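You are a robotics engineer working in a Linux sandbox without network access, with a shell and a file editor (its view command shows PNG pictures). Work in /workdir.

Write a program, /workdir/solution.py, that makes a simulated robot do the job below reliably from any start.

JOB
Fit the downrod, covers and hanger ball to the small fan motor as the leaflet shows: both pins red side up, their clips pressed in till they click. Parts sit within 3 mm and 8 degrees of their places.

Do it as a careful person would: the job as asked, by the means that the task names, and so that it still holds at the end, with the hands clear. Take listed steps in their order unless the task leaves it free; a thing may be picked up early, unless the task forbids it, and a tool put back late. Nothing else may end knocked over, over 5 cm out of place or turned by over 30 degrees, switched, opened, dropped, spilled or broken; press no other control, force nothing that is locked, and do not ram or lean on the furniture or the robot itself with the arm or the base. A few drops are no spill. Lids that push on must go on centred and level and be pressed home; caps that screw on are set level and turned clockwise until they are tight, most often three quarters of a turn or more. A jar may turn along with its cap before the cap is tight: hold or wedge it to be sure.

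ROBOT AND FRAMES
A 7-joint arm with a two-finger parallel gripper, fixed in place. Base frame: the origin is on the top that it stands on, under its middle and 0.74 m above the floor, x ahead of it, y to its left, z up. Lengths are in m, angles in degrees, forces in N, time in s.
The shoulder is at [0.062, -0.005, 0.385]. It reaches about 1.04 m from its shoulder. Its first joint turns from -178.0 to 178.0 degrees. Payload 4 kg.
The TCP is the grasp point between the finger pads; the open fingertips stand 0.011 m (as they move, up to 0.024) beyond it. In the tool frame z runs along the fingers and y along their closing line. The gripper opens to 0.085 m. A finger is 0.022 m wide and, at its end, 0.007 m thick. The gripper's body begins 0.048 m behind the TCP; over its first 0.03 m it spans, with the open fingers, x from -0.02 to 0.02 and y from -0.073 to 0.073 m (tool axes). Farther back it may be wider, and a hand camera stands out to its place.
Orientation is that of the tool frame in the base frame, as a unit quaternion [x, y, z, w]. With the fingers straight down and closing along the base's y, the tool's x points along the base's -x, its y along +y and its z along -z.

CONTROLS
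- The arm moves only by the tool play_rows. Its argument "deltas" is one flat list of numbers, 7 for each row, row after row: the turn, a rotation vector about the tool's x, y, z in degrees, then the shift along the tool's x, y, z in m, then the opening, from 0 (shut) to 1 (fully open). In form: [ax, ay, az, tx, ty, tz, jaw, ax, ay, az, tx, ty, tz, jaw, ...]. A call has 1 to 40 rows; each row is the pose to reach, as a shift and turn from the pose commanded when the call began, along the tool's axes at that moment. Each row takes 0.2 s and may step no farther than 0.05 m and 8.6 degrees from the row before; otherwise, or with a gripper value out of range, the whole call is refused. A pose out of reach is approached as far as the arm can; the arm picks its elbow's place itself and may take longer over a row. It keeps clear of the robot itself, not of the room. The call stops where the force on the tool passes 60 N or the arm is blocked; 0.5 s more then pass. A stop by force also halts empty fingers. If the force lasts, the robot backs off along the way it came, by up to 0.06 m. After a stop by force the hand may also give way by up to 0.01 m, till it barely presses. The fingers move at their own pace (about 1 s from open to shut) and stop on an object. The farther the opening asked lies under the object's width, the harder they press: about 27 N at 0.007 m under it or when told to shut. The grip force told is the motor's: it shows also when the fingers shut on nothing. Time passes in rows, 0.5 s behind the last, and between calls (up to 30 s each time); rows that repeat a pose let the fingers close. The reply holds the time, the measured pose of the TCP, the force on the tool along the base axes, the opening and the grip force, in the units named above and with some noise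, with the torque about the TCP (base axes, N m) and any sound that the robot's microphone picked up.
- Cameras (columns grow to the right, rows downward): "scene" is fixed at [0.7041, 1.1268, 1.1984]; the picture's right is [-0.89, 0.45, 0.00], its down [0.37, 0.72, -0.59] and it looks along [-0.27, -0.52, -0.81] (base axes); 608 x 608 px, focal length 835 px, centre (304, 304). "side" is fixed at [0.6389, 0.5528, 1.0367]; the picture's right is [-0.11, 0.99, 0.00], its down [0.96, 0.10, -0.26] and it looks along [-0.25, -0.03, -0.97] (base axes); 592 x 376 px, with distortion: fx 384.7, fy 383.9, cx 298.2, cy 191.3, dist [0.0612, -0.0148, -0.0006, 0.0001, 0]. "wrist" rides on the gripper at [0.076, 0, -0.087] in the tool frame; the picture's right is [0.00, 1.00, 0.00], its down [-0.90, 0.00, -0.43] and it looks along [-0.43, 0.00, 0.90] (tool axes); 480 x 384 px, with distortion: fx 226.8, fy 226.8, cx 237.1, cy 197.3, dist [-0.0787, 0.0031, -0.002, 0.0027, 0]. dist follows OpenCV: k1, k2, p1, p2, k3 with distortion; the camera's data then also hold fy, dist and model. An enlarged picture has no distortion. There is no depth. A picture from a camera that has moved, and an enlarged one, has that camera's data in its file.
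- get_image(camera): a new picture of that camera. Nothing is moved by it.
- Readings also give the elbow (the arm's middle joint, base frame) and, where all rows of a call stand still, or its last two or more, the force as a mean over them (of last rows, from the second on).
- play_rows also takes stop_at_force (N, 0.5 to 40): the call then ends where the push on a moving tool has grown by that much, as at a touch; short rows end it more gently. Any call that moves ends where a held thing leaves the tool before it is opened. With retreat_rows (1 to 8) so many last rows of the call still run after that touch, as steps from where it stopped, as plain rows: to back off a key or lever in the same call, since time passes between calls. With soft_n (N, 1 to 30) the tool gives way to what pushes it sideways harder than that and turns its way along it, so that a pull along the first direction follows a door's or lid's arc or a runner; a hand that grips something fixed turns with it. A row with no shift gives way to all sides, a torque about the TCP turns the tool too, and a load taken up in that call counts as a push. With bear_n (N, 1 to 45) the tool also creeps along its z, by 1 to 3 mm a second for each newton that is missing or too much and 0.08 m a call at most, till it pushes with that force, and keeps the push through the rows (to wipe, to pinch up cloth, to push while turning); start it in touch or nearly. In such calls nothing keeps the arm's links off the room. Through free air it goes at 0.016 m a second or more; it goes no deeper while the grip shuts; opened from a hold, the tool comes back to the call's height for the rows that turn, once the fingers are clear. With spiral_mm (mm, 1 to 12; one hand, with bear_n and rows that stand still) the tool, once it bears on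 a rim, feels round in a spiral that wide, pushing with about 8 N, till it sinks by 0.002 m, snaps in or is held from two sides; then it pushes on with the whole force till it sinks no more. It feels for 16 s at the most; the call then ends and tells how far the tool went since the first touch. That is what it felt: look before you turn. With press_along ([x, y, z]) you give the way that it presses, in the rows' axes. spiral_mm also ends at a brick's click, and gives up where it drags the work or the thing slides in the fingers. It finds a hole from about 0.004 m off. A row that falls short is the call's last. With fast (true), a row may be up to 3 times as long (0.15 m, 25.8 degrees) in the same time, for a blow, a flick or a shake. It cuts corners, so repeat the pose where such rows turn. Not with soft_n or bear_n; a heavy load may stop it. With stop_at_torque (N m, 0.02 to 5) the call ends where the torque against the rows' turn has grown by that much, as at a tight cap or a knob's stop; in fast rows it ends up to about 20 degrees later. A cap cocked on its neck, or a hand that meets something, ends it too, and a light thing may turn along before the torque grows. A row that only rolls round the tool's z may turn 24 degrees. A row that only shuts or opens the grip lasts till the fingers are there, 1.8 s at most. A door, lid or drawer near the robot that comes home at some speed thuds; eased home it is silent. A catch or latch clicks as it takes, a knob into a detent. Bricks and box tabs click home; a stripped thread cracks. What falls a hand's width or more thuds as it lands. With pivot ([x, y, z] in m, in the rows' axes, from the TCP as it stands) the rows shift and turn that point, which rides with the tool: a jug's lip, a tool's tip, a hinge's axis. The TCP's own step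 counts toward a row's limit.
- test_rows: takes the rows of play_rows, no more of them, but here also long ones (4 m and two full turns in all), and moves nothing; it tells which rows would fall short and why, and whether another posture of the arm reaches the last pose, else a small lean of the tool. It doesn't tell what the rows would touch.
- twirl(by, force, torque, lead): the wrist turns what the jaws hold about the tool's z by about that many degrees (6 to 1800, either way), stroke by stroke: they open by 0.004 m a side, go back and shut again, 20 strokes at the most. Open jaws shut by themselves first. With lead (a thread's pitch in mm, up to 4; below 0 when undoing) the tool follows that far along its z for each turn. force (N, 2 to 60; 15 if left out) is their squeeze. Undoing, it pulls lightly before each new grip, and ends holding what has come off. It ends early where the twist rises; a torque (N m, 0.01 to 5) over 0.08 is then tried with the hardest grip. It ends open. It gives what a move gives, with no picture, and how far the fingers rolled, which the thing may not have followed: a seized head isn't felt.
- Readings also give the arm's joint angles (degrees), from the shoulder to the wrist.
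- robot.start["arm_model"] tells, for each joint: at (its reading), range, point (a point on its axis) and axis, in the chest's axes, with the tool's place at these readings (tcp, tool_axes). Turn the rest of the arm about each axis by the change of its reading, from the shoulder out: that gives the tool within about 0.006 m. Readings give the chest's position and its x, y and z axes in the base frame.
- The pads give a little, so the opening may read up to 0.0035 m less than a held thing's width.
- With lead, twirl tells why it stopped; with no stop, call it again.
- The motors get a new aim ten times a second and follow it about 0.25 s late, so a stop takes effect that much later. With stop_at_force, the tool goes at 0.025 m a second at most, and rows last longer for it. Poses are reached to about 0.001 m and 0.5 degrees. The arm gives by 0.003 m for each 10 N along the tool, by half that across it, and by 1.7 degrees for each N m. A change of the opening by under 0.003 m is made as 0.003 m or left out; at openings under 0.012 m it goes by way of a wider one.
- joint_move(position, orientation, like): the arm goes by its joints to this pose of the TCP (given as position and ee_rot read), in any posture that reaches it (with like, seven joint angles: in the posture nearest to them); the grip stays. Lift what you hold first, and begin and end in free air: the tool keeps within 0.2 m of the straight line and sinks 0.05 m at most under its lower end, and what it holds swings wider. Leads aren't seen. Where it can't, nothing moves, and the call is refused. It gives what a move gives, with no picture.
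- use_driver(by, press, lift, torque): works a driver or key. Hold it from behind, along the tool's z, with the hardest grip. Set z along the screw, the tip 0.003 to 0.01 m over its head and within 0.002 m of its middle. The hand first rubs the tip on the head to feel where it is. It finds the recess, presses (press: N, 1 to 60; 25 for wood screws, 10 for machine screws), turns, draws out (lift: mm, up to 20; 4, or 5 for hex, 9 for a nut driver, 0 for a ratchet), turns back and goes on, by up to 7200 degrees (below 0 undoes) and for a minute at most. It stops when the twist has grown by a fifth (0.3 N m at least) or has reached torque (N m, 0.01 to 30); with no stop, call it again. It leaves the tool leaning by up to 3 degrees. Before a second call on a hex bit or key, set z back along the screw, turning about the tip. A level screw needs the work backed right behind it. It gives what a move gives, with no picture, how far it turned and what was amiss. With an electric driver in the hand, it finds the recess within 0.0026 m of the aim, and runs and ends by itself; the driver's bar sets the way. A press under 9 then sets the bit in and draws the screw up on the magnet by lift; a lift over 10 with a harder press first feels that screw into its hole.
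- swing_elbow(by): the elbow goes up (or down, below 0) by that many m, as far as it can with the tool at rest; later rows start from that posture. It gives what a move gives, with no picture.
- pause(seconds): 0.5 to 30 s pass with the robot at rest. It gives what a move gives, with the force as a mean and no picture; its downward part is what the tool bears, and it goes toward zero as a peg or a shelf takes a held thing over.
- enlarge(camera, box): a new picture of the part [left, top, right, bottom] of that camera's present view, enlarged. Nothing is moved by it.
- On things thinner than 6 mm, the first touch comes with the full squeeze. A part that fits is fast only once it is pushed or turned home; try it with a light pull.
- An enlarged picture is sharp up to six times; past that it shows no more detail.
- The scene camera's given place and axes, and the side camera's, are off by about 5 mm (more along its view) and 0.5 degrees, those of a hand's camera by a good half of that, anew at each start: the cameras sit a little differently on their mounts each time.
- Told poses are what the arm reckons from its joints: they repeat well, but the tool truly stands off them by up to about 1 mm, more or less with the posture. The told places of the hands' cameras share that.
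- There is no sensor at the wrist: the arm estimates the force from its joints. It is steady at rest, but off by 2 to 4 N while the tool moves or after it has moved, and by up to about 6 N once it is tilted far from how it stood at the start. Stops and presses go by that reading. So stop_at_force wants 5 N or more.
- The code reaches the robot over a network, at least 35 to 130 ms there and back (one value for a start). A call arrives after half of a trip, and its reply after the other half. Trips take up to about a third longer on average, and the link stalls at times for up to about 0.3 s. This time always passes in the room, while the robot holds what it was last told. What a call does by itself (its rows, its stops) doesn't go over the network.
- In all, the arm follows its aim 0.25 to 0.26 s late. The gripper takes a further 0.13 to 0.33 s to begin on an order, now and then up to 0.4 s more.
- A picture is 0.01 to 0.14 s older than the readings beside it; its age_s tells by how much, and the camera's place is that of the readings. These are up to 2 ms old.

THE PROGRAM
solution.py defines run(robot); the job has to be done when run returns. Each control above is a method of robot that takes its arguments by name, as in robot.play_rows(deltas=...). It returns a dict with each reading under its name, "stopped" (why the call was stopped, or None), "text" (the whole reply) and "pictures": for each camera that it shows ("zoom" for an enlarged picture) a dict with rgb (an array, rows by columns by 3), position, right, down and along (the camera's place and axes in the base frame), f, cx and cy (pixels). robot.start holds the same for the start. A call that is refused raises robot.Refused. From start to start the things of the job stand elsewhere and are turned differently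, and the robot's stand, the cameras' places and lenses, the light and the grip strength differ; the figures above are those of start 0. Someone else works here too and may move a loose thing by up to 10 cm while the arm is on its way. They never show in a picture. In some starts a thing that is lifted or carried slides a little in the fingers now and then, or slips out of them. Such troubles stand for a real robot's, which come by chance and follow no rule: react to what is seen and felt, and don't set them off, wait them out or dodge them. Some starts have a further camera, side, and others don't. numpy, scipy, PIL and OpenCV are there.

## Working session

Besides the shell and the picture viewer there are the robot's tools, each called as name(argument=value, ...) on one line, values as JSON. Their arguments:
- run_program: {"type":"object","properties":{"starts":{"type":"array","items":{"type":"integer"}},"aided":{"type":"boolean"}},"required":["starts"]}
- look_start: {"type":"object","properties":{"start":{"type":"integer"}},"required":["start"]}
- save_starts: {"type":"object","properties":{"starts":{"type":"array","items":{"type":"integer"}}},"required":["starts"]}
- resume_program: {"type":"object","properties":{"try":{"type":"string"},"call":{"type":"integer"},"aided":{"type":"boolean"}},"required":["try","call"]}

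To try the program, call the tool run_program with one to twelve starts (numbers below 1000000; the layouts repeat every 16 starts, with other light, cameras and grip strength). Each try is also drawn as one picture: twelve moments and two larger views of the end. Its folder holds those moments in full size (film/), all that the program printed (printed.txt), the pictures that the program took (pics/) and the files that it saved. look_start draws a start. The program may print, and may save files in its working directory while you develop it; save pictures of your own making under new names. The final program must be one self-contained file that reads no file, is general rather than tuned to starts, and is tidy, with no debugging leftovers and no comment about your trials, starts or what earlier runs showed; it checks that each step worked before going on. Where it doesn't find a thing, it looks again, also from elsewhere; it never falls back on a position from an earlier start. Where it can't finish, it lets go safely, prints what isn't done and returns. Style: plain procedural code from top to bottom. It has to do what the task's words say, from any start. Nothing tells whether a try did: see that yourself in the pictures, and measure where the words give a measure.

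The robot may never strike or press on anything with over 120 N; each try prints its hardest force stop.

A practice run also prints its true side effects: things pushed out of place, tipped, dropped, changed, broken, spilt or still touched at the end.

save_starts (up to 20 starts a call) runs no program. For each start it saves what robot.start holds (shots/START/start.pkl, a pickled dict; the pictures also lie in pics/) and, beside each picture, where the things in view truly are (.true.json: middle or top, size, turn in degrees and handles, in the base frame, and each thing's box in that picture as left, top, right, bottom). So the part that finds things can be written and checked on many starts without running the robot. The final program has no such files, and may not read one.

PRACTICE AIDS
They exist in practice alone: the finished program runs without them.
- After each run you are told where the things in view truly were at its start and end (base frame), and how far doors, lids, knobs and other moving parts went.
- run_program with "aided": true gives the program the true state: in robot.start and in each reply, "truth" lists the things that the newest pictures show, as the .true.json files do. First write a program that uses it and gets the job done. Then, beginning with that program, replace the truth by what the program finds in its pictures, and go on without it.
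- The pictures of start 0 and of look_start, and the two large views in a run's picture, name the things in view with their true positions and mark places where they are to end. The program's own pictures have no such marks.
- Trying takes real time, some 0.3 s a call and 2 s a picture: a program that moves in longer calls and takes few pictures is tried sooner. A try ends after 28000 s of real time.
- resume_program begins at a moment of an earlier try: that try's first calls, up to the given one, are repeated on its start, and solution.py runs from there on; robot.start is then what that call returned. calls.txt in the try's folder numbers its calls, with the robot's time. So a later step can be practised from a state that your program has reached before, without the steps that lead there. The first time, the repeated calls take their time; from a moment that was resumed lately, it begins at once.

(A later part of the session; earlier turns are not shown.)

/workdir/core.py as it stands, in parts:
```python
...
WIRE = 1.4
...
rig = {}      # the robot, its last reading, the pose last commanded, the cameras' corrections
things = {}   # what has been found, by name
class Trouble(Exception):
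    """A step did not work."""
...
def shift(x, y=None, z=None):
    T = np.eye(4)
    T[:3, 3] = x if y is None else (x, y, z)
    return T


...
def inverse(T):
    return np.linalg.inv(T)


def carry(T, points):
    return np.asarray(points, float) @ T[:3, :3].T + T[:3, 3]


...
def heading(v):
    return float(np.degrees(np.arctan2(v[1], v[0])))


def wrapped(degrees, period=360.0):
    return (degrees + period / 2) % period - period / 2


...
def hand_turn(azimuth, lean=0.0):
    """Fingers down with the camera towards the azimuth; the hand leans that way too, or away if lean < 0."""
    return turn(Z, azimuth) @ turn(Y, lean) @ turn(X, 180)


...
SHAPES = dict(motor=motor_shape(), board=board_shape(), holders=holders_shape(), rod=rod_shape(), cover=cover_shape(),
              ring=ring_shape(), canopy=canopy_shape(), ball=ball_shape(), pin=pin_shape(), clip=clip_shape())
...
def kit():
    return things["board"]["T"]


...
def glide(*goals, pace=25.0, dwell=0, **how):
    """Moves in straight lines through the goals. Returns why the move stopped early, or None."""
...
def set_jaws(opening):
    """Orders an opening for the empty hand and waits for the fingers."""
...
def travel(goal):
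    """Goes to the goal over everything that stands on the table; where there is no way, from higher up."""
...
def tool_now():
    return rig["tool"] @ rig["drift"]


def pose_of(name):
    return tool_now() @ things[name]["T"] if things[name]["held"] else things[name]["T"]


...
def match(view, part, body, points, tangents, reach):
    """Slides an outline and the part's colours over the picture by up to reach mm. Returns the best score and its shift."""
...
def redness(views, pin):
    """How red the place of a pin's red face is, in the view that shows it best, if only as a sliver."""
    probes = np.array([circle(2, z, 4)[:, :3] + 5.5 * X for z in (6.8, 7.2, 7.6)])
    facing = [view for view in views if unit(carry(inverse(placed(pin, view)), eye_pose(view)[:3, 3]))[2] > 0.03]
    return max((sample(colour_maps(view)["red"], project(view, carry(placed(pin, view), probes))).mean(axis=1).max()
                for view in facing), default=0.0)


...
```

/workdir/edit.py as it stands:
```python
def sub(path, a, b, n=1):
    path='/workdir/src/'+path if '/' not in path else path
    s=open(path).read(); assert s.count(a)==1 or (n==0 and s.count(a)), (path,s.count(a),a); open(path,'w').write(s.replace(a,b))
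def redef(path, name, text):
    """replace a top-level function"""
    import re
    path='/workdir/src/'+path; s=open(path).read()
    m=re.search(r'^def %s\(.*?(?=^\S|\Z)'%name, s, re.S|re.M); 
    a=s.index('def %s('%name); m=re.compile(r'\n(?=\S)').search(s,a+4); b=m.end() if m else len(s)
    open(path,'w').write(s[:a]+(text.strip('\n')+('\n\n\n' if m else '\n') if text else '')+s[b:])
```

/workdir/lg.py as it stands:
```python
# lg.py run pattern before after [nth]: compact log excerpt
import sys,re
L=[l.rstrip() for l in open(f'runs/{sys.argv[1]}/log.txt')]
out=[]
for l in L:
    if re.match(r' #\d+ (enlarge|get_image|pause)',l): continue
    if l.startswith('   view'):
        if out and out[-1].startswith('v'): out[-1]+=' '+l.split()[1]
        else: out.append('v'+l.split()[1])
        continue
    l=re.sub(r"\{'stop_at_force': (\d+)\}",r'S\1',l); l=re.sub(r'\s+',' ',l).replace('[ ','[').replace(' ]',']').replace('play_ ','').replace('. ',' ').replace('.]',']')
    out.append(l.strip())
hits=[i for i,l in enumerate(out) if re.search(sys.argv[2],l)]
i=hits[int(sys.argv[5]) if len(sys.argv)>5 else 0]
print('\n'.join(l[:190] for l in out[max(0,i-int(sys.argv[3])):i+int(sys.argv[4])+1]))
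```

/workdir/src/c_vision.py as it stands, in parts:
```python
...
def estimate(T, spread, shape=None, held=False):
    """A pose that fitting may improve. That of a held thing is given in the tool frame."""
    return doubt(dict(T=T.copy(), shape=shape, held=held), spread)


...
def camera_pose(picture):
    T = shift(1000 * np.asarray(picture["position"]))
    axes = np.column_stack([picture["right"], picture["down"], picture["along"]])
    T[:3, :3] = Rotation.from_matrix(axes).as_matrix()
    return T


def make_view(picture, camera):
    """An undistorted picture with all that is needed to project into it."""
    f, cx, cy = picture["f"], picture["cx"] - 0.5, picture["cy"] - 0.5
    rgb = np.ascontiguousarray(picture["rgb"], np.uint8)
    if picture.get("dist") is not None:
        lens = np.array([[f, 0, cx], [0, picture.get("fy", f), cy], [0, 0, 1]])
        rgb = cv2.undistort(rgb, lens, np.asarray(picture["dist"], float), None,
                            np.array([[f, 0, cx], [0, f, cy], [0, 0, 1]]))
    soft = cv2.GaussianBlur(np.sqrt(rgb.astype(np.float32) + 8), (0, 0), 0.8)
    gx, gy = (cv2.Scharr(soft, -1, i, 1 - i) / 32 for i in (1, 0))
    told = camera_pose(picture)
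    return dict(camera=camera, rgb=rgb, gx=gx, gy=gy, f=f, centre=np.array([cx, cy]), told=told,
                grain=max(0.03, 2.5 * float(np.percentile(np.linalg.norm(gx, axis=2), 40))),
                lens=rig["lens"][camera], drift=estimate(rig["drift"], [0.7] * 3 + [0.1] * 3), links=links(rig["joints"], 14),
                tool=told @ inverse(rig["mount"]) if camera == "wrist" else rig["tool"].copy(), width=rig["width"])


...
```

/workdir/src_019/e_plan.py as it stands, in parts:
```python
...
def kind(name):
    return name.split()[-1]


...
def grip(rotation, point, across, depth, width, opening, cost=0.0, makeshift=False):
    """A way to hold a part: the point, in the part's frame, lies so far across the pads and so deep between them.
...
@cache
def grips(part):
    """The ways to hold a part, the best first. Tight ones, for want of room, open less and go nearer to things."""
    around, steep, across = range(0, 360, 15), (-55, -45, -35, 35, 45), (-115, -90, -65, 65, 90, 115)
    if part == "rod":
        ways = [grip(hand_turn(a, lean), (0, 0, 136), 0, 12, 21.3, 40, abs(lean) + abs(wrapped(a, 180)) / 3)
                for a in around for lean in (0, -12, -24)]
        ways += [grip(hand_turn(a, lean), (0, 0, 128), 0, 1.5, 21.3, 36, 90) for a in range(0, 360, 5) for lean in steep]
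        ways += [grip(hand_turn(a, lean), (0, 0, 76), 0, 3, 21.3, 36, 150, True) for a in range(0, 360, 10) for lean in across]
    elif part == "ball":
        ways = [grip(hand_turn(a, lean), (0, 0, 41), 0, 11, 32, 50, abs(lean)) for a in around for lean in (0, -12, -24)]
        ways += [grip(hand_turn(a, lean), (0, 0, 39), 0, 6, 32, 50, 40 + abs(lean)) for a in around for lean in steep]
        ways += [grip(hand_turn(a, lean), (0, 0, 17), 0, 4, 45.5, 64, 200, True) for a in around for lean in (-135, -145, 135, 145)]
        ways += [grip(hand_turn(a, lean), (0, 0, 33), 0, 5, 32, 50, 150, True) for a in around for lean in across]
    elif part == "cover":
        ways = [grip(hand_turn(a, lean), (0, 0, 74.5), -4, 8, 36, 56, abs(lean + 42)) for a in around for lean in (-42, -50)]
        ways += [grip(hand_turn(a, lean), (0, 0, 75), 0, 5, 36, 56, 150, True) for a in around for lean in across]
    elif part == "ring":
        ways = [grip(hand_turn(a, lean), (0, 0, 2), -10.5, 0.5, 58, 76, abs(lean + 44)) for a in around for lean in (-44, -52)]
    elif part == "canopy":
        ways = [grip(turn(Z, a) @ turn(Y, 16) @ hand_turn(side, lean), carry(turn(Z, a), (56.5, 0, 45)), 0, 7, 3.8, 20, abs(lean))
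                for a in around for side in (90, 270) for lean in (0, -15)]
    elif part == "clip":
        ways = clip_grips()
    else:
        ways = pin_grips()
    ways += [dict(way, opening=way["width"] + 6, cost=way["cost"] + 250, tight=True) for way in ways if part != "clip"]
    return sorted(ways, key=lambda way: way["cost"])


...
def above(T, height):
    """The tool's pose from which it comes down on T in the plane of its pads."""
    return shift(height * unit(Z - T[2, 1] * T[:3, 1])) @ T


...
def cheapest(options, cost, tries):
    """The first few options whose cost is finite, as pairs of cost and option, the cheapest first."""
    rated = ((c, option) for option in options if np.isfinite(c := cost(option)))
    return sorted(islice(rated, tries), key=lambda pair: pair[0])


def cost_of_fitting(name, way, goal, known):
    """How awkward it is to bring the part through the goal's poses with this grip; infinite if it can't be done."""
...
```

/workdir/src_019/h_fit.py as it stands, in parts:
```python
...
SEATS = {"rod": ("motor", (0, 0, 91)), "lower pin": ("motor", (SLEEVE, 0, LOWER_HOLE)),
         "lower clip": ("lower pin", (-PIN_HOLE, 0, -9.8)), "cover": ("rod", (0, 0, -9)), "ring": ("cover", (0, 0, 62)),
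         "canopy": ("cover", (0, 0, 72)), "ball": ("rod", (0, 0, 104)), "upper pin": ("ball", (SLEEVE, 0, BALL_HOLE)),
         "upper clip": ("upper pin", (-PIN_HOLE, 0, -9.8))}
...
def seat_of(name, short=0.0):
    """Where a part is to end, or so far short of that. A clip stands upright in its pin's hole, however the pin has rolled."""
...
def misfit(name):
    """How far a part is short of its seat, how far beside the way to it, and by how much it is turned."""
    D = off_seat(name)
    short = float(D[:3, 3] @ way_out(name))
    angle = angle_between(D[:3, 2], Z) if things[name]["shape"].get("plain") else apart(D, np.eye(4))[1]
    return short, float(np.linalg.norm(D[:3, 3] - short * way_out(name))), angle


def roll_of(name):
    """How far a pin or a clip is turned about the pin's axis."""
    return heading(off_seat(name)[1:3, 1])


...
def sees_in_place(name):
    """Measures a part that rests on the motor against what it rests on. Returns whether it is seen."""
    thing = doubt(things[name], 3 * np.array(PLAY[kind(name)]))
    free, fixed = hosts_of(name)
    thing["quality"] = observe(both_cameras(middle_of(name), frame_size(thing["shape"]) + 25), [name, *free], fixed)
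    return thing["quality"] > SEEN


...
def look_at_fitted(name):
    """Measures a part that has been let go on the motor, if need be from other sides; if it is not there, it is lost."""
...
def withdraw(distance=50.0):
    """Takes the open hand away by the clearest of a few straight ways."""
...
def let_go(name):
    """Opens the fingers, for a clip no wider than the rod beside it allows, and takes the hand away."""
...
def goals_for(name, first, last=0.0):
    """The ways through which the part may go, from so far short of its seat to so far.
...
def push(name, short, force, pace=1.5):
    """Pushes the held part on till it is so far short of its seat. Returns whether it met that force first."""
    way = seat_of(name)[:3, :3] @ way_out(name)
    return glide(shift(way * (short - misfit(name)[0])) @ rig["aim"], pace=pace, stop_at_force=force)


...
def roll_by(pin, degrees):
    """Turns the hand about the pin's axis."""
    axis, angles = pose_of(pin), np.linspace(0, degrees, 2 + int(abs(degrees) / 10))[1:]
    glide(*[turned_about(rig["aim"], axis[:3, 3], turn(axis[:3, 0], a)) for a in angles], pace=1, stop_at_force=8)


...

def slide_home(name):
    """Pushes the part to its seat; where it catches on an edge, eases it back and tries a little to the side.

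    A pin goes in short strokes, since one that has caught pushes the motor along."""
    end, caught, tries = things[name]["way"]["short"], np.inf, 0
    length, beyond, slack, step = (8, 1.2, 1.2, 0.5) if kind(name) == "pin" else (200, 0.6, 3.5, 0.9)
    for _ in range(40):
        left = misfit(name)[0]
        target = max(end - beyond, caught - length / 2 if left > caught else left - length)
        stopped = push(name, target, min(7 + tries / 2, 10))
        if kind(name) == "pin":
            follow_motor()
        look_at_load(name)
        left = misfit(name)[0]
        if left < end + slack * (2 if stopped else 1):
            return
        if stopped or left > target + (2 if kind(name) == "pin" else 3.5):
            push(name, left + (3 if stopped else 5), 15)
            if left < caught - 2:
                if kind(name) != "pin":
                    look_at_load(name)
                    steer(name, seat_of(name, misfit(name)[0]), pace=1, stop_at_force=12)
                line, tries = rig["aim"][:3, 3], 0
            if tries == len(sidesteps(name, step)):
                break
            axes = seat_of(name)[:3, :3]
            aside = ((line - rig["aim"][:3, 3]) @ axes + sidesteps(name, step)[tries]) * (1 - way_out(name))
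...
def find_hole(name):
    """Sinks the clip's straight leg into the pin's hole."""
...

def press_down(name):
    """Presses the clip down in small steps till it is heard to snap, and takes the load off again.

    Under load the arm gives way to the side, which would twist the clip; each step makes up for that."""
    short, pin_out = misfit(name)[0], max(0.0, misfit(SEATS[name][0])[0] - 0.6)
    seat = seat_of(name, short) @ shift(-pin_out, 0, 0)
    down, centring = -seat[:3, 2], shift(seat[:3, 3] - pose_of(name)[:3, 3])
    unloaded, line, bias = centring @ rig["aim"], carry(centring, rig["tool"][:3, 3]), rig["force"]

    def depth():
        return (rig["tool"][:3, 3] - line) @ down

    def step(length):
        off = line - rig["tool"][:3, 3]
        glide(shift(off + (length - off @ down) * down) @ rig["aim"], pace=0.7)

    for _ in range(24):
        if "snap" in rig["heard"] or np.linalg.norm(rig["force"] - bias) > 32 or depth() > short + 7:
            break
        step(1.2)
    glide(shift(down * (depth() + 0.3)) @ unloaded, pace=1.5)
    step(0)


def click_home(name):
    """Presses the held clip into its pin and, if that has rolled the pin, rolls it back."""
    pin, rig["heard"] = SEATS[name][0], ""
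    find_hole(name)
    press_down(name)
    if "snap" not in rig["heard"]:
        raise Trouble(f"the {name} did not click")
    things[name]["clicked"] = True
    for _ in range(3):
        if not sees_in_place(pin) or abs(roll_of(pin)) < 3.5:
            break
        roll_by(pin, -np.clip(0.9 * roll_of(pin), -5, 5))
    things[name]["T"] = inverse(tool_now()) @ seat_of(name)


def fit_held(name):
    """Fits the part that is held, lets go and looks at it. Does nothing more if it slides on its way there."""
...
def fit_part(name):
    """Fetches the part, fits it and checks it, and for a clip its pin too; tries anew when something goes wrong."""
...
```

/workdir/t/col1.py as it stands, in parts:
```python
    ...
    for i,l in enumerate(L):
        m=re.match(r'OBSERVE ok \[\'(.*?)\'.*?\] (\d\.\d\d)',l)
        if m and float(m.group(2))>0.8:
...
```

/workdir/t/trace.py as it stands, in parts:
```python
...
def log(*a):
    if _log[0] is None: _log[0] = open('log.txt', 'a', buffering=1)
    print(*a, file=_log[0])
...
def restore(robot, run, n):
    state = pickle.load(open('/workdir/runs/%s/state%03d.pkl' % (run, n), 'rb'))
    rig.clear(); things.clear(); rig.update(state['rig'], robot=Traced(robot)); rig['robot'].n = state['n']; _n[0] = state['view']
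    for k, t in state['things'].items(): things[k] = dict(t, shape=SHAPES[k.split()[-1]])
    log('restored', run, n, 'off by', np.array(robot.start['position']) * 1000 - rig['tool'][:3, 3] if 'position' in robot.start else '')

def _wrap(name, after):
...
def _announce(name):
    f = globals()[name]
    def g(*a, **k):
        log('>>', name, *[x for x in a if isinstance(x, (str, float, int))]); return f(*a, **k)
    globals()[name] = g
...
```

View /workdir/v/a.png

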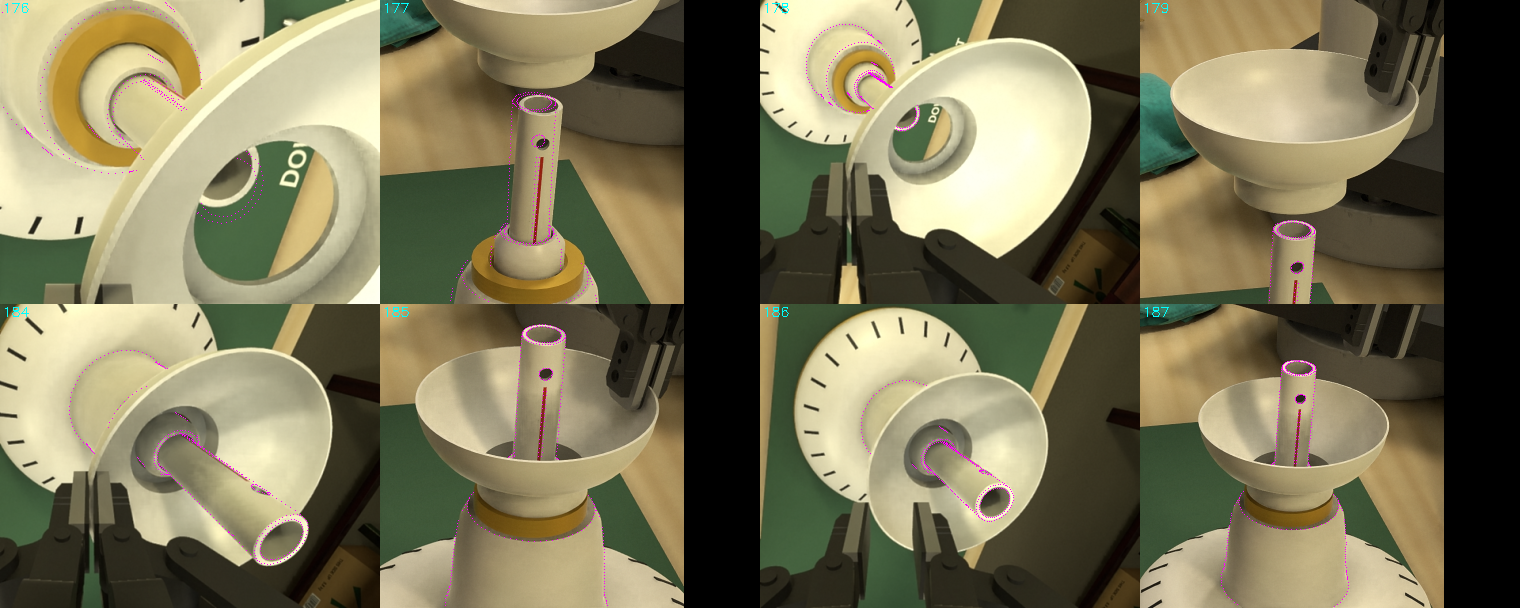

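```bash
cd /workdir && python3 lg.py 019_start164 ">> bring_in lower pin" 0 175 0 | grep -v "^v\|^rod ch\|^motor ch" | sed 's/OBSERVE ok/OK/; s/change \[[^]]*\] \[[^]]*\]//' | cut -c1-150
```

```text
>> bring_in lower pin
#111 t 161.2 [73.4 -157.4 159.8] [113.4 13.2 -179.8] F [-0.6 0.5 0.2] w 12.0
#112 joint t 167.9 [95.2 0.6 160] [-0.1 24.7 -179.7] F [-0.1 0.7 -0.2] w 12.0 [30 70 2 36 5 98 16]
#113 t 168.9 [95.3 0.4 123] [-0.1 24.7 -179.7] F [-0.4 0 1.6] w 12.0
OK ['motor'] [] 0.82 [[0.73, 0.31], [0.9, 0.77]] drift [-0.2 0.2 -0.5] [-0 -0 0]
OK ['lower pin', 'rod'] ['motor'] 0.84 [[0.77, 0.91], [0.97, 0.14]] drift [0.1 0.3 -0.6] [-0 -0 0]
lower pin  now [75.2 1.1 107.7] [0.2 -0.5 0.8] misfit [59.2 0.8 1]
#119 S8 t 172.3 [86.7 1 122.8] [0.2 25.6 179.6] F [0.2 1.2 1.6] w 12.0
OK ['lower pin', 'rod'] ['motor'] 0.83 [[0.79, 0.91], [0.88, 0.19]] drift [0.4 0.3 -0.6] [0 -0 0]
lower pin  now [66.6 1.3 107.6] [0.8 0.8 0.4] misfit [50.6 0.7 1]
#123 S8 t 174.8 [84.3 0.8 122] [-0.1 24.4 179.2] F [0.1 0.5 1.4] w 12.0
OK ['lower pin', 'rod'] ['motor'] 0.80 [[0.71, 0.91], [0.91, 0.2]] drift [0.5 0.3 -0.5] [-0 -0.1 0]
lower pin  now [64.4 1.1 106.2] [0.7 -0.3 -0] misfit [48.4 0.8 0.3]
#127 S8 t 177.2 [82.1 0.5 122.8] [-0.1 24.4 179.2] F [0.4 0.3 0.9] w 12.0
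>> slide_home lower pin
#128 {'stop_at_force': 7.0} t 179.0 [74.4 0.5 122.7] [-0.1 24.4 179.2] F [0.4 0.6 0.9] w 12.0
OK ['motor'] [] 0.81 [[0.63, 0.23], [0.91, 0.39]] drift [0.4 0.3 -0.6] [-0 -0.1 0]
OK ['lower pin', 'rod'] ['motor'] 0.74 [[0.73, 0.91], [0.77, 0.13]] drift [0.6 0.3 -0.7] [0 -0.1 0]
lower pin  now [54.7 0.6 107.2] [1.1 0.6 0.5] misfit [38.7 0.4 1.1]
#134 {'stop_at_force': 7.0} t 183.6 [66.6 0.5 122.6] [-0.1 24.4 179.2] F [1.8 0.8 1.2] w 12.0
OK ['motor'] [] 0.83 [[0.59, 0.19], [0.94, 0.34]] drift [0.7 0.4 -0.7] [0 -0 0]
OK ['lower pin', 'rod'] ['motor'] 0.78 [[0.78, 0.77], [0.0, 0.0]] drift [0.4 0.4 -0.4] [-0 -0 0]
lower pin  now [46.6 0.9 107.1] [0.6 0.4 0.6] misfit [30.7 0.5 0.7]
#140 {'stop_at_force': 7.0} t 187.6 [58.4 0.7 122.7] [-0.4 24.7 179.1] F [0.6 -1.1 0.7] w 12.0
OK ['motor'] [] 0.85 [[0.72, 0.21], [0.93, 0.31]] drift [0.5 0.4 -1] [-0 -0 0]
OK ['lower pin', 'rod'] ['motor'] 0.80 [[0.8, 0.7], [0.0, 0.0]] drift [0.5 0.4 -1] [-0 -0 0.1]
lower pin  now [39 0.8 107.5] [0.5 0.7 0.6] misfit [23.6 0.8 1]
#146 {'stop_at_force': 7.0} t 191.4 [50.1 0.3 123] [-0.4 24.6 179.1] F [-1.1 1.2 0.6] w 12.0
OK ['motor'] [] 0.84 [[0.73, 0.27], [0.94, 0.27]] drift [0.8 0.4 -1.3] [-0 -0 0.1]
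OK ['lower pin', 'rod'] ['motor'] 0.81 [[0.81, 0.64], [0.0, 0.0]] drift [0.6 0.4 -1.1] [-0 -0 0.1]
lower pin  now [30.9 0.6 107.8] [0.2 0.6 0.6] misfit [15.7 0.9 0.9]
#152 {'stop_at_force': 7.0} t 195.5 [42.1 0.4 122.9] [-0.4 24.6 179.1] F [0.3 0.6 0.7] w 12.0
OK ['motor'] [] 0.78 [[0.71, 0.3], [0.86, 0.23]] drift [1.1 0.5 -0.2] [-0 -0 0.1]
OK ['lower pin', 'rod'] ['motor'] 0.81 [[0.81, 0.61], [0.0, 0.0]] drift [1.7 0.5 -0.6] [-0.1 -0 0.1]
lower pin  now [23.4 0.4 107.1] [-0.7 0.6 -1.1] misfit [7.8 0.3 1.3]
#158 {'stop_at_force': 7.0} t 199.6 [36.2 0.5 123.1] [-0.5 24.3 179.1] F [4 0 -1.1] w 12.0
OK ['motor'] [] 0.77 [[0.78, 0.29], [0.76, 0.16]] drift [1.7 0.6 -0.7] [-0.1 -0 0.1]
OK ['lower pin', 'rod'] ['motor'] 0.82 [[0.74, 0.61], [0.0, 0.0]] drift [1.7 0.6 -1.7] [-0.1 -0 0.1]
lower pin  now [17.1 0.4 107.7] [1.1 1.1 -0.5] misfit [1.3 0.8 2.1]
#164 {'stop_at_force': 7.0} t 204.1 [36 0.6 123.3] [-0.3 24 179] F [8.1 -1.6 -2.7] w 12.0
OK ['motor'] [] 0.79 [[0.82, 0.29], [0.75, 0.18]] drift [2.1 0.5 -2.4] [-0.1 -0 0.1]
OK ['lower pin', 'rod'] ['motor'] 0.77 [[0.77, 0.6], [0.0, 0.0]] drift [2.3 0.5 -2.6] [-0.1 -0 0.1]
lower pin  now [18.8 0.4 108.7] [0.1 -0.1 -0.6] misfit [4 1.8 0.8]
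#170 S15 t 207.8 [36.7 0.3 123] [-0.4 24.7 179.2] F [0.4 0.4 0.7] w 12.0
#171 t 208.6 [36.4 0.3 123.3] [-0.6 24.6 179] F [0.6 -0.1 -0.6] w 12.0
#172 {'stop_at_force': 7.5} t 210.0 [35.8 0.3 123.4] [-0.3 24.3 179.1] F [0.8 0.1 0.3] w 12.0 STOP row 3: the force on the tool changed by
OK ['motor'] [] 0.80 [[0.82, 0.29], [0.77, 0.18]] drift [2.5 0.5 -3] [-0.1 -0 0.1]
OK ['lower pin', 'rod'] ['motor'] 0.78 [[0.78, 0.66], [0.0, 0.0]] drift [2.6 0.5 -3.1] [-0.1 -0 0.1]
lower pin  now [19 0.2 108.8] [-1.1 0.5 -0.9] misfit [4 1.9 1.3]
#178 S15 t 213.5 [38.4 0.2 123.4] [-0.3 24.8 179.2] F [-1.3 -0.4 -1.3] w 12.0
#179 t 214.4 [39 0.4 122.7] [-0.3 24.7 179.3] F [-0.3 1 1.4] w 12.0
#180 {'stop_at_force': 8.0} t 216.4 [35.8 0.6 123] [-0.2 24.3 179.1] F [0.5 0.9 0.9] w 12.0 STOP row 5: the force on the tool changed by
OK ['motor'] [] 0.81 [[0.82, 0.29], [0.78, 0.2]] drift [2.8 0.5 -3.2] [-0.1 -0 0.1]
OK ['lower pin', 'rod'] ['motor'] 0.79 [[0.79, 0.66], [0.0, 0.0]] drift [2.8 0.5 -3.1] [-0.1 -0 0]
lower pin  now [19 0.5 108.3] [-1 0.4 -1] misfit [3.8 1.4 1.4]
#186 S15 t 219.9 [38.4 0.4 122.9] [-0.1 24.8 179.2] F [-0.1 -0.8 1.1] w 12.0
#187 t 220.6 [38.4 0.4 122.9] [-0.1 24.8 179.2] F [-0.1 -1.3 1] w 12.0
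#188 {'stop_at_force': 8.5} t 222.2 [35.8 0.9 123] [-0 24.3 179.3] F [5.8 -1.1 -1.8] w 12.0
OK ['motor'] [] 0.82 [[0.82, 0.29], [0.83, 0.19]] drift [3 0.5 -3] [-0.1 -0 0]
OK ['lower pin', 'rod'] ['motor'] 0.78 [[0.78, 0.6], [0.0, 0.0]] drift [3 0.6 -3] [-0.1 0 0]
lower pin  now [18.8 0.8 108.2] [1.3 0 0] misfit [3.3 1.4 1.5]
#194 S15 t 225.9 [36.6 0.7 122.7] [-0.1 24.9 179.3] F [-1.1 -2.1 1.3] w 12.0
#195 t 226.7 [38.2 0.8 122.6] [-0.1 24.9 179.4] F [0.4 -0.3 0.6] w 12.0
#196 {'stop_at_force': 9.0} t 228.3 [35.6 0.2 122.7] [-0 24.1 179.4] F [8.3 0.4 -1.3] w 12.0
OK ['motor'] [] 0.80 [[0.81, 0.29], [0.78, 0.18]] drift [3.1 0.4 -2.9] [-0.1 0 0]
OK ['lower pin', 'rod'] ['motor'] 0.80 [[0.8, 0.66], [0.0, 0.0]] drift [3.1 0.4 -3] [-0.1 -0 0]
lower pin  now [19.4 -0 108.5] [-0.9 -0.2 -1.1] misfit [3.9 1.5 1.3]
#202 S15 t 231.8 [35.6 -0 122.4] [-0.1 24.8 179.3] F [-0.1 0.9 1] w 12.0
#203 t 232.8 [35.6 0.5 122.8] [-0.1 24.8 179.3] F [-0.5 0.4 0.2] w 12.0
#204 {'stop_at_force': 9.5} t 234.2 [35.3 0.7 123] [-0.1 24.1 179.2] F [7.7 -1.3 -2.5] w 12.0
OK ['motor'] [] 0.79 [[0.82, 0.29], [0.74, 0.19]] drift [3.3 0.4 -3] [-0.1 -0 0]
OK ['lower pin', 'rod'] ['motor'] 0.77 [[0.77, 0.62], [0.0, 0.0]] drift [3.3 0.4 -3.1] [-0.1 0 0]
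lower pin  now [19 0.7 108.6] [-0.8 -0 -1.3] misfit [3.9 1.7 1.4]
#210 S15 t 237.8 [36.1 0.4 122.8] [-0.1 24.8 179.3] F [-0.9 1.3 0.3] w 12.0
#211 t 239.0 [36.7 0.3 122.3] [-0.1 24.9 179.4] F [-1.1 1.5 1.9] w 12.0
#212 {'stop_at_force': 10.0} t 240.4 [35 0.4 122.6] [-0.1 24.3 179.2] F [7 0.1 0.9] w 12.0
OK ['motor'] [] 0.80 [[0.81, 0.29], [0.79, 0.19]] drift [3.4 0.4 -3.1] [-0.1 -0 0]
OK ['lower pin', 'rod'] ['motor'] 0.83 [[0.83, 0.6], [0.0, 0.0]] drift [3.5 0.4 -3.2] [-0.1 -0 -0]
lower pin  now [18.6 0.5 107.9] [1 0.4 -0.2] misfit [3.6 1 1.2]
#218 S15 t 244.5 [35.4 0.3 122.2] [-0.1 25.1 179.2] F [-1.2 0.8 3.4] w 12.0
#219 t 245.5 [35.4 0.4 122.4] [-0.1 25 179.2] F [-0.4 -0.7 1.1] w 12.0
#220 S10 t 246.7 [34.9 0.9 122.9] [-0.1 24.3 179.2] F [5.7 -3.1 -0.3] w 12.0
OK ['motor'] [] 0.82 [[0.82, 0.29], [0.81, 0.2]] drift [3.3 0.4 -3.3] [-0.1 -0 -0]
OK ['lower pin', 'rod'] ['motor'] 0.81 [[0.81, 0.66], [0.0, 0.0]] drift [3.2 0.5 -3.2] [-0.1 -0 -0]
lower pin  now [19 0.8 108.4] [-0.8 0.2 -1] misfit [3.8 1.5 1.3]
#226 S15 t 250.3 [36.4 0.9 122.6] [-0.1 24.9 179.3] F [-1.3 -1.8 0.1] w 12.0
#227 t 251.4 [37.6 0.2 122.5] [-0.1 24.8 179.3] F [-0.4 0.7 -0.3] w 12.0
#228 S10 t 253.0 [34.9 0.1 123] [-0 24.1 179.4] F [7.8 1.3 -2] w 12.0
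OK ['motor'] [] 0.79 [[0.82, 0.29], [0.75, 0.18]] drift [3.3 0.6 -3.2] [-0.1 -0 -0]
OK ['lower pin', 'rod'] ['motor'] 0.78 [[0.78, 0.66], [0.0, 0.0]] drift [3.4 0.5 -3.2] [-0 -0 -0.1]
lower pin  now [18.6 0 108.6] [-1.1 0.1 -1.2] misfit [4 1.7 1.6]
#234 S15 t 256.9 [35.5 0.1 122.5] [-0.3 24.9 179.1] F [-0.9 1.6 1.3] w 12.0
#235 t 257.9 [36 0.4 122.9] [-0.2 24.6 179] F [-0.6 -0.4 -0.9] w 12.0
#236 S10 t 259.3 [34.4 0.7 123.3] [-0.2 24.1 178.9] F [6.8 -1 -5.1] w 12.0
OK ['motor'] [] 0.80 [[0.81, 0.29], [0.78, 0.2]] drift [3.3 0.4 -3.3] [-0 -0 -0.1]
OK ['lower pin', 'rod'] ['motor'] 0.77 [[0.77, 0.62], [0.0, 0.0]] drift [3.3 0.5 -3.3] [-0.1 -0 -0]
lower pin  now [18.3 0.4 109] [-0.8 -0.1 -1.6] misfit [3.9 2 1.8]
#242 S15 t 262.8 [35.1 0.4 123.4] [-0.2 24.7 179.1] F [-1.1 1.8 -1.9] w 12.0
#243 t 264.2 [35.6 0.4 122.4] [-0.3 24.9 179] F [-1.4 2 2.5] w 12.0
#244 S10 t 265.6 [34.2 0.5 122.4] [-0.2 24.5 179] F [5.2 0.4 2.3] w 12.0
OK ['motor'] [] 0.80 [[0.82, 0.29], [0.77, 0.19]] drift [3.4 0.6 -3.2] [-0.1 -0.1 -0]
```

```bash
cd /workdir && python3 - <<'EOF'
import glob,re,numpy as np
for d in sorted(glob.glob('/workdir/runs/01[79]_*')):
    D=[];names=[]
    for l in open(d+'/log.txt'):
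        m=re.match(r'OBSERVE ok (\[.*?\]).* drift \[(.*?)\]',l)
        if m: D.append(np.array(m.group(2).split(),float)); names.append(m.group(1))
    D=np.array(D); n=np.linalg.norm(D,axis=1); k=n.argmax()
    big=[names[i].split("'")[1] for i in np.flatnonzero(n>2)]
    print(d[-3:],len(D),'median %.1f p90 %.1f max %.1f'%(np.median(n),np.percentile(n,90),n.max()),D[k],{x:big.count(x) for x in set(big)})
EOF
```

```text
128 54 median 0.8 p90 1.4 max 1.7 [ 0.9  0.5 -1.4] {}
129 106 median 0.8 p90 1.6 max 3.3 [-2.2  1.4  2. ] {'upper clip': 5}
130 114 median 1.1 p90 2.1 max 3.8 [-3.2 -0.3 -2. ] {'upper clip': 1, 'cover': 5, 'ball': 1, 'lower clip': 5, 'upper pin': 5}
131 114 median 0.7 p90 1.5 max 3.3 [ 2.9  0.2 -1.5] {'upper pin': 2}
132 122 median 2.0 p90 4.1 max 4.6 [ 3.3 -0.7 -3.1] {'lower pin': 20, 'ring': 1, 'ball': 13, 'lower clip': 11, 'motor': 15}
133 74 median 0.6 p90 1.1 max 2.1 [-1.9  0.5 -0.6] {'cover': 1}
134 107 median 0.8 p90 1.2 max 2.0 [-1.6  1.1  0.6] {'ring': 1}
135 107 median 0.6 p90 1.5 max 2.7 [-1.8  0.7 -1.9] {'upper pin': 2, 'cover': 2}
136 130 median 1.0 p90 2.8 max 14.6 [-12.4  -2.5  -7.3] {'upper clip': 2, 'cover': 15}
137 99 median 0.8 p90 1.5 max 2.8 [-1.6  2.1  1. ] {'lower clip': 6, 'cover': 3}
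140 107 median 0.8 p90 1.6 max 3.0 [ 1.6  0.5 -2.5] {'motor': 1, 'ring': 1, 'lower pin': 2}
143 104 median 0.6 p90 1.5 max 1.8 [ 0.1 -1.2  1.3] {}
154 113 median 0.8 p90 2.0 max 2.7 [ 2.2 -1.6  0.2] {'ball': 5, 'upper pin': 5, 'cover': 1}
155 127 median 0.6 p90 1.0 max 2.6 [-0.7 -0.5 -2.5] {'cover': 3}
157 141 median 0.8 p90 2.2 max 3.8 [-3.7  0.2  0.8] {'ball': 15, 'cover': 2}
158 112 median 0.6 p90 1.0 max 1.6 [ 0.7 -0.7  1.3] {}
160 113 median 0.8 p90 1.5 max 2.1 [ 2.  -0.6  0.3] {'ball': 1, 'upper pin': 2}
162 116 median 0.8 p90 1.5 max 2.3 [-1.8 -1.2 -0.8] {'lower pin': 1}
164 140 median 1.0 p90 4.5 max 5.0 [ 3.5  0.4 -3.5] {'motor': 13, 'cover': 2, 'upper pin': 2, 'lower pin': 15}
165 167 median 0.6 p90 1.1 max 2.5 [-2.2  0.9 -0.8] {'cover': 3}
167 127 median 0.7 p90 1.5 max 2.3 [-2.1 -0.   0.9] {'cover': 1}
169 114 median 0.6 p90 1.2 max 2.3 [-1.7 -0.3 -1.5] {'cover': 3}
172 123 median 0.7 p90 1.2 max 1.8 [0.4 1.7 0.4] {}
175 99 median 0.6 p90 1.7 max 3.7 [-3.3  0.9 -1.5] {'lower clip': 5}
```

```bash
cd /workdir
grep -h "PLAN .* clip" runs/019_*/log.txt runs/017_*/log.txt | sed 's/cpu [0-9]* //' | sort | uniq -c | sort -rn | head -20; python3 -m t.press 019 | cut -c1-200; grep -n "checkpoint" runs/019_start175/log.txt
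```

```text
      9 PLAN lower clip None
      7 PLAN upper clip ('[ 0.  5. 57.] [-90.   0. 180.]', 'w 1 cost 0', 'direct short 0 roll 0')
      6 PLAN upper clip ('[ 0.  5. 57.] [-90.   0. 180.]', 'cost 0', 'direct short 0 roll 0')
      4 PLAN lower clip ('[-0.  25.8 47.5] [ 90.  32. 180.]', 'w 1 cost 22', 'direct short 0 roll 0')
      4 PLAN lower clip ('[-0.  24.8 50.1] [ 90.  25. 180.]', 'w 1 cost 24', 'direct short 0 roll 0')
      3 PLAN upper clip ('[-0.  5. 57.] [ 90.   0. 180.]', 'cost 0', 'direct short 0 roll 0')
      3 PLAN lower clip ('[-0.  25.8 47.5] [ 90.  32. 180.]', 'cost 22', 'direct short 0 roll 0')
      2 PLAN upper clip ('[-0.  5. 57.] [ 90.   0. 180.]', 'w 1 cost 0', 'direct short 0 roll 0')
      2 PLAN lower clip ('[-0.  28.7 45.7] [ 90.  40. 180.]', 'w 1 cost 26', 'direct short 0 roll 0')
      2 PLAN lower clip ('[-0.  27.7 45.7] [ 90.  40. 180.]', 'cost 23', 'direct short 0 roll 0')
      2 PLAN lower clip ('[-0.  26.8 49. ] [ 90.  32. 180.]', 'w 1 cost 26', 'direct short 0 roll 0')
      2 PLAN lower clip ('[-0.  25.8 49. ] [ 90.  32. 180.]', 'w 1 cost 23', 'direct short 0 roll 0')
      2 PLAN lower clip ('[-0.  25.8 49. ] [ 90.  32. 180.]', 'cost 23', 'direct short 0 roll 0')
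      2 PLAN lower clip ('[ 0.  24.8 49. ] [-90. -32. 180.]', 'cost 21', 'direct short 0 roll 0')
      1 PLAN upper clip None
      1 PLAN upper clip ('[-0.3  7.2 53.3] [ -88.3   -3.8 -179.8]', 'cost 0', 'place [-145.  -114.4   13.7] [0. 0. 0.]')
      1 PLAN upper clip ('[-0.2  5.2 60.5] [ -88.4   -0.8 -179.7]', 'cost 0', 'direct short 0 roll 0')
      1 PLAN upper clip ('[ 0.   5.  58.5] [-90.   0. 180.]', 'cost 5', 'direct short 0 roll 0')
      1 PLAN upper clip ('[ 0.   5.  55.5] [-90.   0. 180.]', 'w 1 cost -5', 'direct short 0 roll 0')
      1 PLAN lower clip ('[-0.  27.7 45.7] [ 90.  40. 180.]', 'w 1 cost 23', 'direct short 0 roll 0')
019 154 lower lean 24 -1.4:-1 -1.0:1 -0.7:4 -0.4:6 -0.3:8 -0.0:9 -0.0:10 1.3:11*
019 154 upper lean 1 -1.4:-2 -0.8:-1 -0.3:2 -0.1:3 0.0:4 1.1:3*
019 155 lower lean 33 -1.4:0 -1.3:2 -1.0:4 -0.9:6 0.3:6*
019 155 upper lean 1 -1.0:0 0.5:-2 0.9:-0 1.1:1 1.2:2 2.2:4*
019 157 lower lean 31 -2.4:0 -1.5:0 -0.8:2 -0.5:4 0.7:5*
019 157 upper lean 0 -1.3:-1 -0.4:2 -0.0:1 -0.0:5 0.4:7 0.2:9 0.4:10 1.3:11*
019 158 lower lean 31 -1.6:0 -0.8:3 -0.5:4 -0.2:6 0.1:7 0.8:8 2.2:10*
019 158 upper lean 0 -1.5:-1 -1.0:1 -0.6:1 -0.3:4 -0.3:6 -0.2:8 0.0:9 0.9:12*
019 160 lower lean 32 -1.5:-0 -0.7:1 -0.4:4 -0.4:6 0.9:7*
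019 160 upper lean 0 -1.0:-2 -0.5:-1 -0.2:1 0.0:3 0.0:5 0.1:8 0.1:9 0.2:11 1.2:11*
019 162 lower lean 24 -2.4:-1 -1.9:-0 -1.4:1 -1.3:3 -1.1:4 -0.8:6 -0.3:7 0.5:10 0.8:10 1.9:10 2.2:11 2.8:12 3.8:12*
019 162 upper lean 0 -1.7:-2 -1.2:-1 -0.8:2 -0.7:4 -0.4:5 -0.3:6 0.2:6*
019 164 lower lean 32 -2.8:-1 -0.5:0 -0.6:2 0.1:4 0.5:6 0.6:7 1.1:10 1.2:11 1.8:11 2.1:13 2.3:15 4.4:15*
019 164 upper lean 0 -1.0:0 -0.2:2 0.1:4 0.1:6 0.2:8 0.3:10 1.3:10*
019 165 lower lean 32 -1.7:0 -1.3:2 -0.8:5 0.1:6*
019 167 lower lean 40 -1.2:-0 -0.6:1 -0.3:2 -0.1:4 0.0:6 0.7:8 0.8:10 1.4:12*
019 167 upper lean 0 -1.0:-0 -0.5:1 -0.2:3 0.6:4*
019 169 lower lean 32 -1.4:0 -1.0:2 -0.9:5 -0.7:6 0.3:7*
019 169 upper lean 0 -1.6:1 -0.8:3 -0.6:5 -0.5:7 -0.3:8 -0.2:10 -0.2:12 0.7:12*
019 172 lower lean 32 -2.6:-0 -1.6:-1 -1.4:1 -0.8:3 -0.7:5 0.2:5*
019 172 upper lean 0 -2.1:-1 -1.2:-1 -0.4:1 -0.6:3 -0.5:4 -0.3:5 0.5:7*
019 175 lower lean 32 -1.7:0 -1.4:2 -1.3:3 -0.7:7 -0.1:7 0.5:8 1.7:8 2.9:9 3.2:10 3.4:10 4.0:12 7.0:8
019 175 lower lean 29 -1.7:0 -1.4:2 -1.1:4 -0.6:4 -0.2:6 1.0:7 1.3:9 1.8:10 2.1:12 2.5:14 6.0:10 6.0:12 6.1:15 7.1:17
019 175 lower lean 24 -1.5:-0 -1.2:2 -0.9:5 -0.4:6 0.4:7 1.5:7 2.3:8 2.8:10 3.3:10 4.0:12 6.2:10 6.4:14 6.9:15
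94:==== checkpoint survey call 50
179:==== checkpoint rod call 91
413:==== checkpoint lower pin call 199
```

```bash
cd /workdir && python3 - <<'EOF'
from edit import *
# drift cap
sub('c_vision.py','''    told = camera_pose(picture)
''','''    told, drift = camera_pose(picture), rig["drift"].copy()
    drift[:3, 3] *= 1.5 / max(np.linalg.norm(drift[:3, 3]), 1.5)   # the arm's reckoning is never farther off
''')
sub('c_vision.py','drift=estimate(rig["drift"], [0.7]','drift=estimate(drift, [0.7]')
# fingertip ways
sub('e_plan.py','''@cache
def grips(part):''','''def fingertip_presses():
    """Ways to set the flat end of one of the shut fingers on a clip's loop, as grips of no width."""
    wire, ways = SHAPES["clip"]["lines"][:, :3], []
    for side, lean, across in product((1, -1), (0, 12, 20, 26, 32, 40), (0, 4, 7)):
        rotation = hand_turn(90 * side, side * lean)
        top = wire[np.argmin(wire @ rotation[:3, 2])] - WIRE / 2 * rotation[:3, 2]
        ways.append(dict(grip(rotation, top - 3 * X, -across * side, 0, 0, 0, 2 * abs(lean - 8) + across), top=top))
    return sorted(ways, key=lambda way: way["cost"])


@cache
def grips(part):''')
redef('h_fit.py','press_down','''
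def press_down(name, centring, length, most):
    """Presses a clip down in small steps till it is heard to snap, and takes the load off. Returns whether it has snapped.

    Under load the arm gives way to the side, which would twist the clip; each step makes up for that."""
    down, bias = -seat_of(name)[:3, 2], rig["force"]
    unloaded, line = shift(centring) @ rig["aim"], rig["tool"][:3, 3] + centring

    def depth():
        return (rig["tool"][:3, 3] - line) @ down

    def step(onward):
        off = line - rig["tool"][:3, 3]
        glide(shift(off + (onward - off @ down) * down) @ rig["aim"], pace=0.7)

    for _ in range(30):
        if "snap" in rig["heard"] or np.linalg.norm(rig["force"] - bias) > most or depth() > length:
            break
        step(1.2)
    glide(shift(down * (depth() + 0.3)) @ unloaded, pace=1.5)
    step(0)
    return "snap" in rig["heard"]


def beside_hole(name, point):
    """The level step that would bring a point of the clip to where it belongs, once the pin is fully home."""
    seat = seat_of(name) @ shift(-max(0.0, misfit(SEATS[name][0])[0] - 0.6), 0, 0)
    return seat[:3, :2] @ (point - carry(inverse(seat) @ pose_of(name), point))[:2]


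def press_with_fingertip(name):
    """Presses a clip that stands in its pin with the end of a finger. Returns whether it has snapped."""
    goal, known = goals_for(name, 30)[0], {}
    for _, way in cheapest(fingertip_presses(), lambda way: cost_of_fitting(name, way, goal, known), 3)[:1]:
        def over_loop(height):
            return shift(carry(pose_of(name), way["top"]) - carry(seat_of(name), way["top"])) @ seat_of(name, height) @ way["T"]

        set_jaws(0)
        travel(over_loop(30))
        for height in (10, 1.5):
            if not sees_in_place(name):
                raise Trouble(f"the {name} is not seen in its pin")
            glide(over_loop(height) @ inverse(rig["drift"]) @ inverse(rig["tool"]) @ rig["aim"], pace=2, stop_at_force=6)
        glide(shift(0, 0, -3) @ rig["aim"], pace=0.6, stop_at_force=5)
        snapped = press_down(name, beside_hole(name, way["top"]), 5, 45)
        glide(shift(0, 0, 12) @ rig["aim"], pace=3)
        withdraw(40)
        return snapped
    return False
''')
redef('h_fit.py','click_home','''
def click_home(name):
    """Presses the held clip into its pin and lets go. One that slides up between the pads instead is pressed from above."""
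    thing, pin, rig["heard"] = things[name], SEATS[name][0], ""
    find_hole(name)
    snapped = press_down(name, beside_hole(name, np.zeros(3)), misfit(name)[0] + 4.5, 32)
    for _ in range(3 * snapped):
        if not sees_in_place(pin) or abs(roll_of(pin)) < 3.5:
            break
        roll_by(pin, -np.clip(0.9 * roll_of(pin), -5, 5))
    thing["T"] = inverse(tool_now()) @ seat_of(name, 0 if snapped else 1.2)
    let_go(name)
    if not (snapped or press_with_fingertip(name)):
        raise Trouble(f"the {name} did not click")
    thing.update(T=seat_of(name), clicked=True)
''')
sub('h_fit.py','''        slide_home(name)
    let_go(name)
    look_at_fitted(name)
''','''        slide_home(name)
        let_go(name)
    look_at_fitted(name)
''')
sub('h_fit.py','''    length, beyond, slack, step = (8, 1.2, 1.2, 0.5) if kind(name) == "pin" else (200, 0.6, 3.5, 0.9)
''','''    length, beyond, slack, step = (8, 1.2, 2, 0.5) if kind(name) == "pin" else (200, 0.6, 3.5, 0.9)
''')
sub('h_fit.py','''        if left < end + slack * (2 if stopped else 1):
            return
        if stopped or left > target + (2 if kind(name) == "pin" else 3.5):
            push(name, left + (3 if stopped else 5), 15)
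''','''        blocked = stopped or left > target + slack
        if left < end + slack + (3.5 if blocked else -0.8):
            return
        if blocked:
            push(name, left + (3 if stopped else 5), 15)
''')
EOF
cat > t/clip1.py <<'EOF'
def true_clips():
    r = rig['robot'].get_image(camera='wrist'); r2 = rig['robot'].get_image(camera='scene')
    for t in r.get('truth', []) + r2.get('truth', []):
        if any(k in t['name'] for k in ('clip', 'pin', 'motor')):
            c = carry(inverse(kit()), 1000 * np.array(t['centre']))
            if np.hypot(*c[:2]) < 60: log('TRUE', t['name'], c, 'yaw %.1f' % wrapped(t['yaw'] - heading(kit()[:3, 0])), 'tilt', t.get('tilt'))
_wrap('let_go', lambda *a: true_clips())
_wrap('press_with_fingertip', lambda *a: true_clips())
_announce('press_with_fingertip')
def run(robot):
    restore(robot, *open('/workdir/resume.txt').read().split()[:1], int(open('/workdir/resume.txt').read().split()[1]))
    try: fit_part('lower clip'); true_clips()
    except Exception:
        log(traceback.format_exc()); print(traceback.format_exc()[-400:])
EOF
echo "019_start175 199" > resume.txt; ./build.sh t/clip1.py && echo built
```

```text
built
```

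resume_program(try="019_start175", call=199, aided=true)

```text
start 175: the program ran to its end; ended at 396 s after 104 calls; force stops 0; side effects: none; picture: runs/021_start175/film.png
truly, at the start (base frame, m): short downrod middle [0.217, 0.615, 0.085], turned 115.0 degrees; cross pin middle [0.479, 0.691, 0.01], turned 155.0 degrees; coupling cover middle [0.455, 0.435, 0.053], turned 102.0 degrees; trim ring middle [0.237, 0.222, 0.014], turned 110.0 degrees; white canopy middle [0.278, 0.088, 0.035], turned 89.0 degrees; hanger ball middle [0.227, 0.715, 0.035], turned 60.0 degrees; cross pin middle [0.39, 0.697, 0.014], turned 2.0 degrees; small fan motor middle [0.282, 0.44, 0.066], turned 90.0 degrees; green kit board middle [0.312, 0.44, 0.017], turned 90.0 degrees; downrod leaflet middle [0.02, 0.475, 0.133], turned 93.0 degrees
truly, at the end (base frame, m): short downrod middle [0.282, 0.439, 0.167], turned 91.0 degrees; cross pin middle [0.479, 0.691, 0.01], turned 155.0 degrees; coupling cover middle [0.455, 0.435, 0.053], turned 102.0 degrees; trim ring middle [0.237, 0.222, 0.014], turned 110.0 degrees; white canopy middle [0.278, 0.088, 0.035], turned 89.0 degrees; hanger ball middle [0.227, 0.715, 0.035], turned 60.0 degrees; cross pin middle [0.283, 0.44, 0.107], turned 90.0 degrees; spring clip middle [0.289, 0.417, 0.117], turned 128.0 degrees; small fan motor middle [0.282, 0.44, 0.066], turned 90.0 degrees; green kit board middle [0.312, 0.44, 0.017], turned 90.0 degrees; downrod leaflet middle [0.02, 0.475, 0.133], turned 93.0 degrees
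Trying again: the lower clip did not click.
09, in g
    r = f(*a, **k)
  File "solution.py", line 2219, in fit_part
    fit_part(pin)
    ~~~~~~~~^^^^^
  File "solution.py", line 2309, in g
    r = f(*a, **k)
  File "solution.py", line 2222, in fit_part
    fetch(name)
    ~~~~~^^^^^^
  File "solution.py", line 1985, in fetch
    raise Impasse(f"there is no way to take the {name}")
<run_path>.Impasse: there is no way to take the lower pin
```

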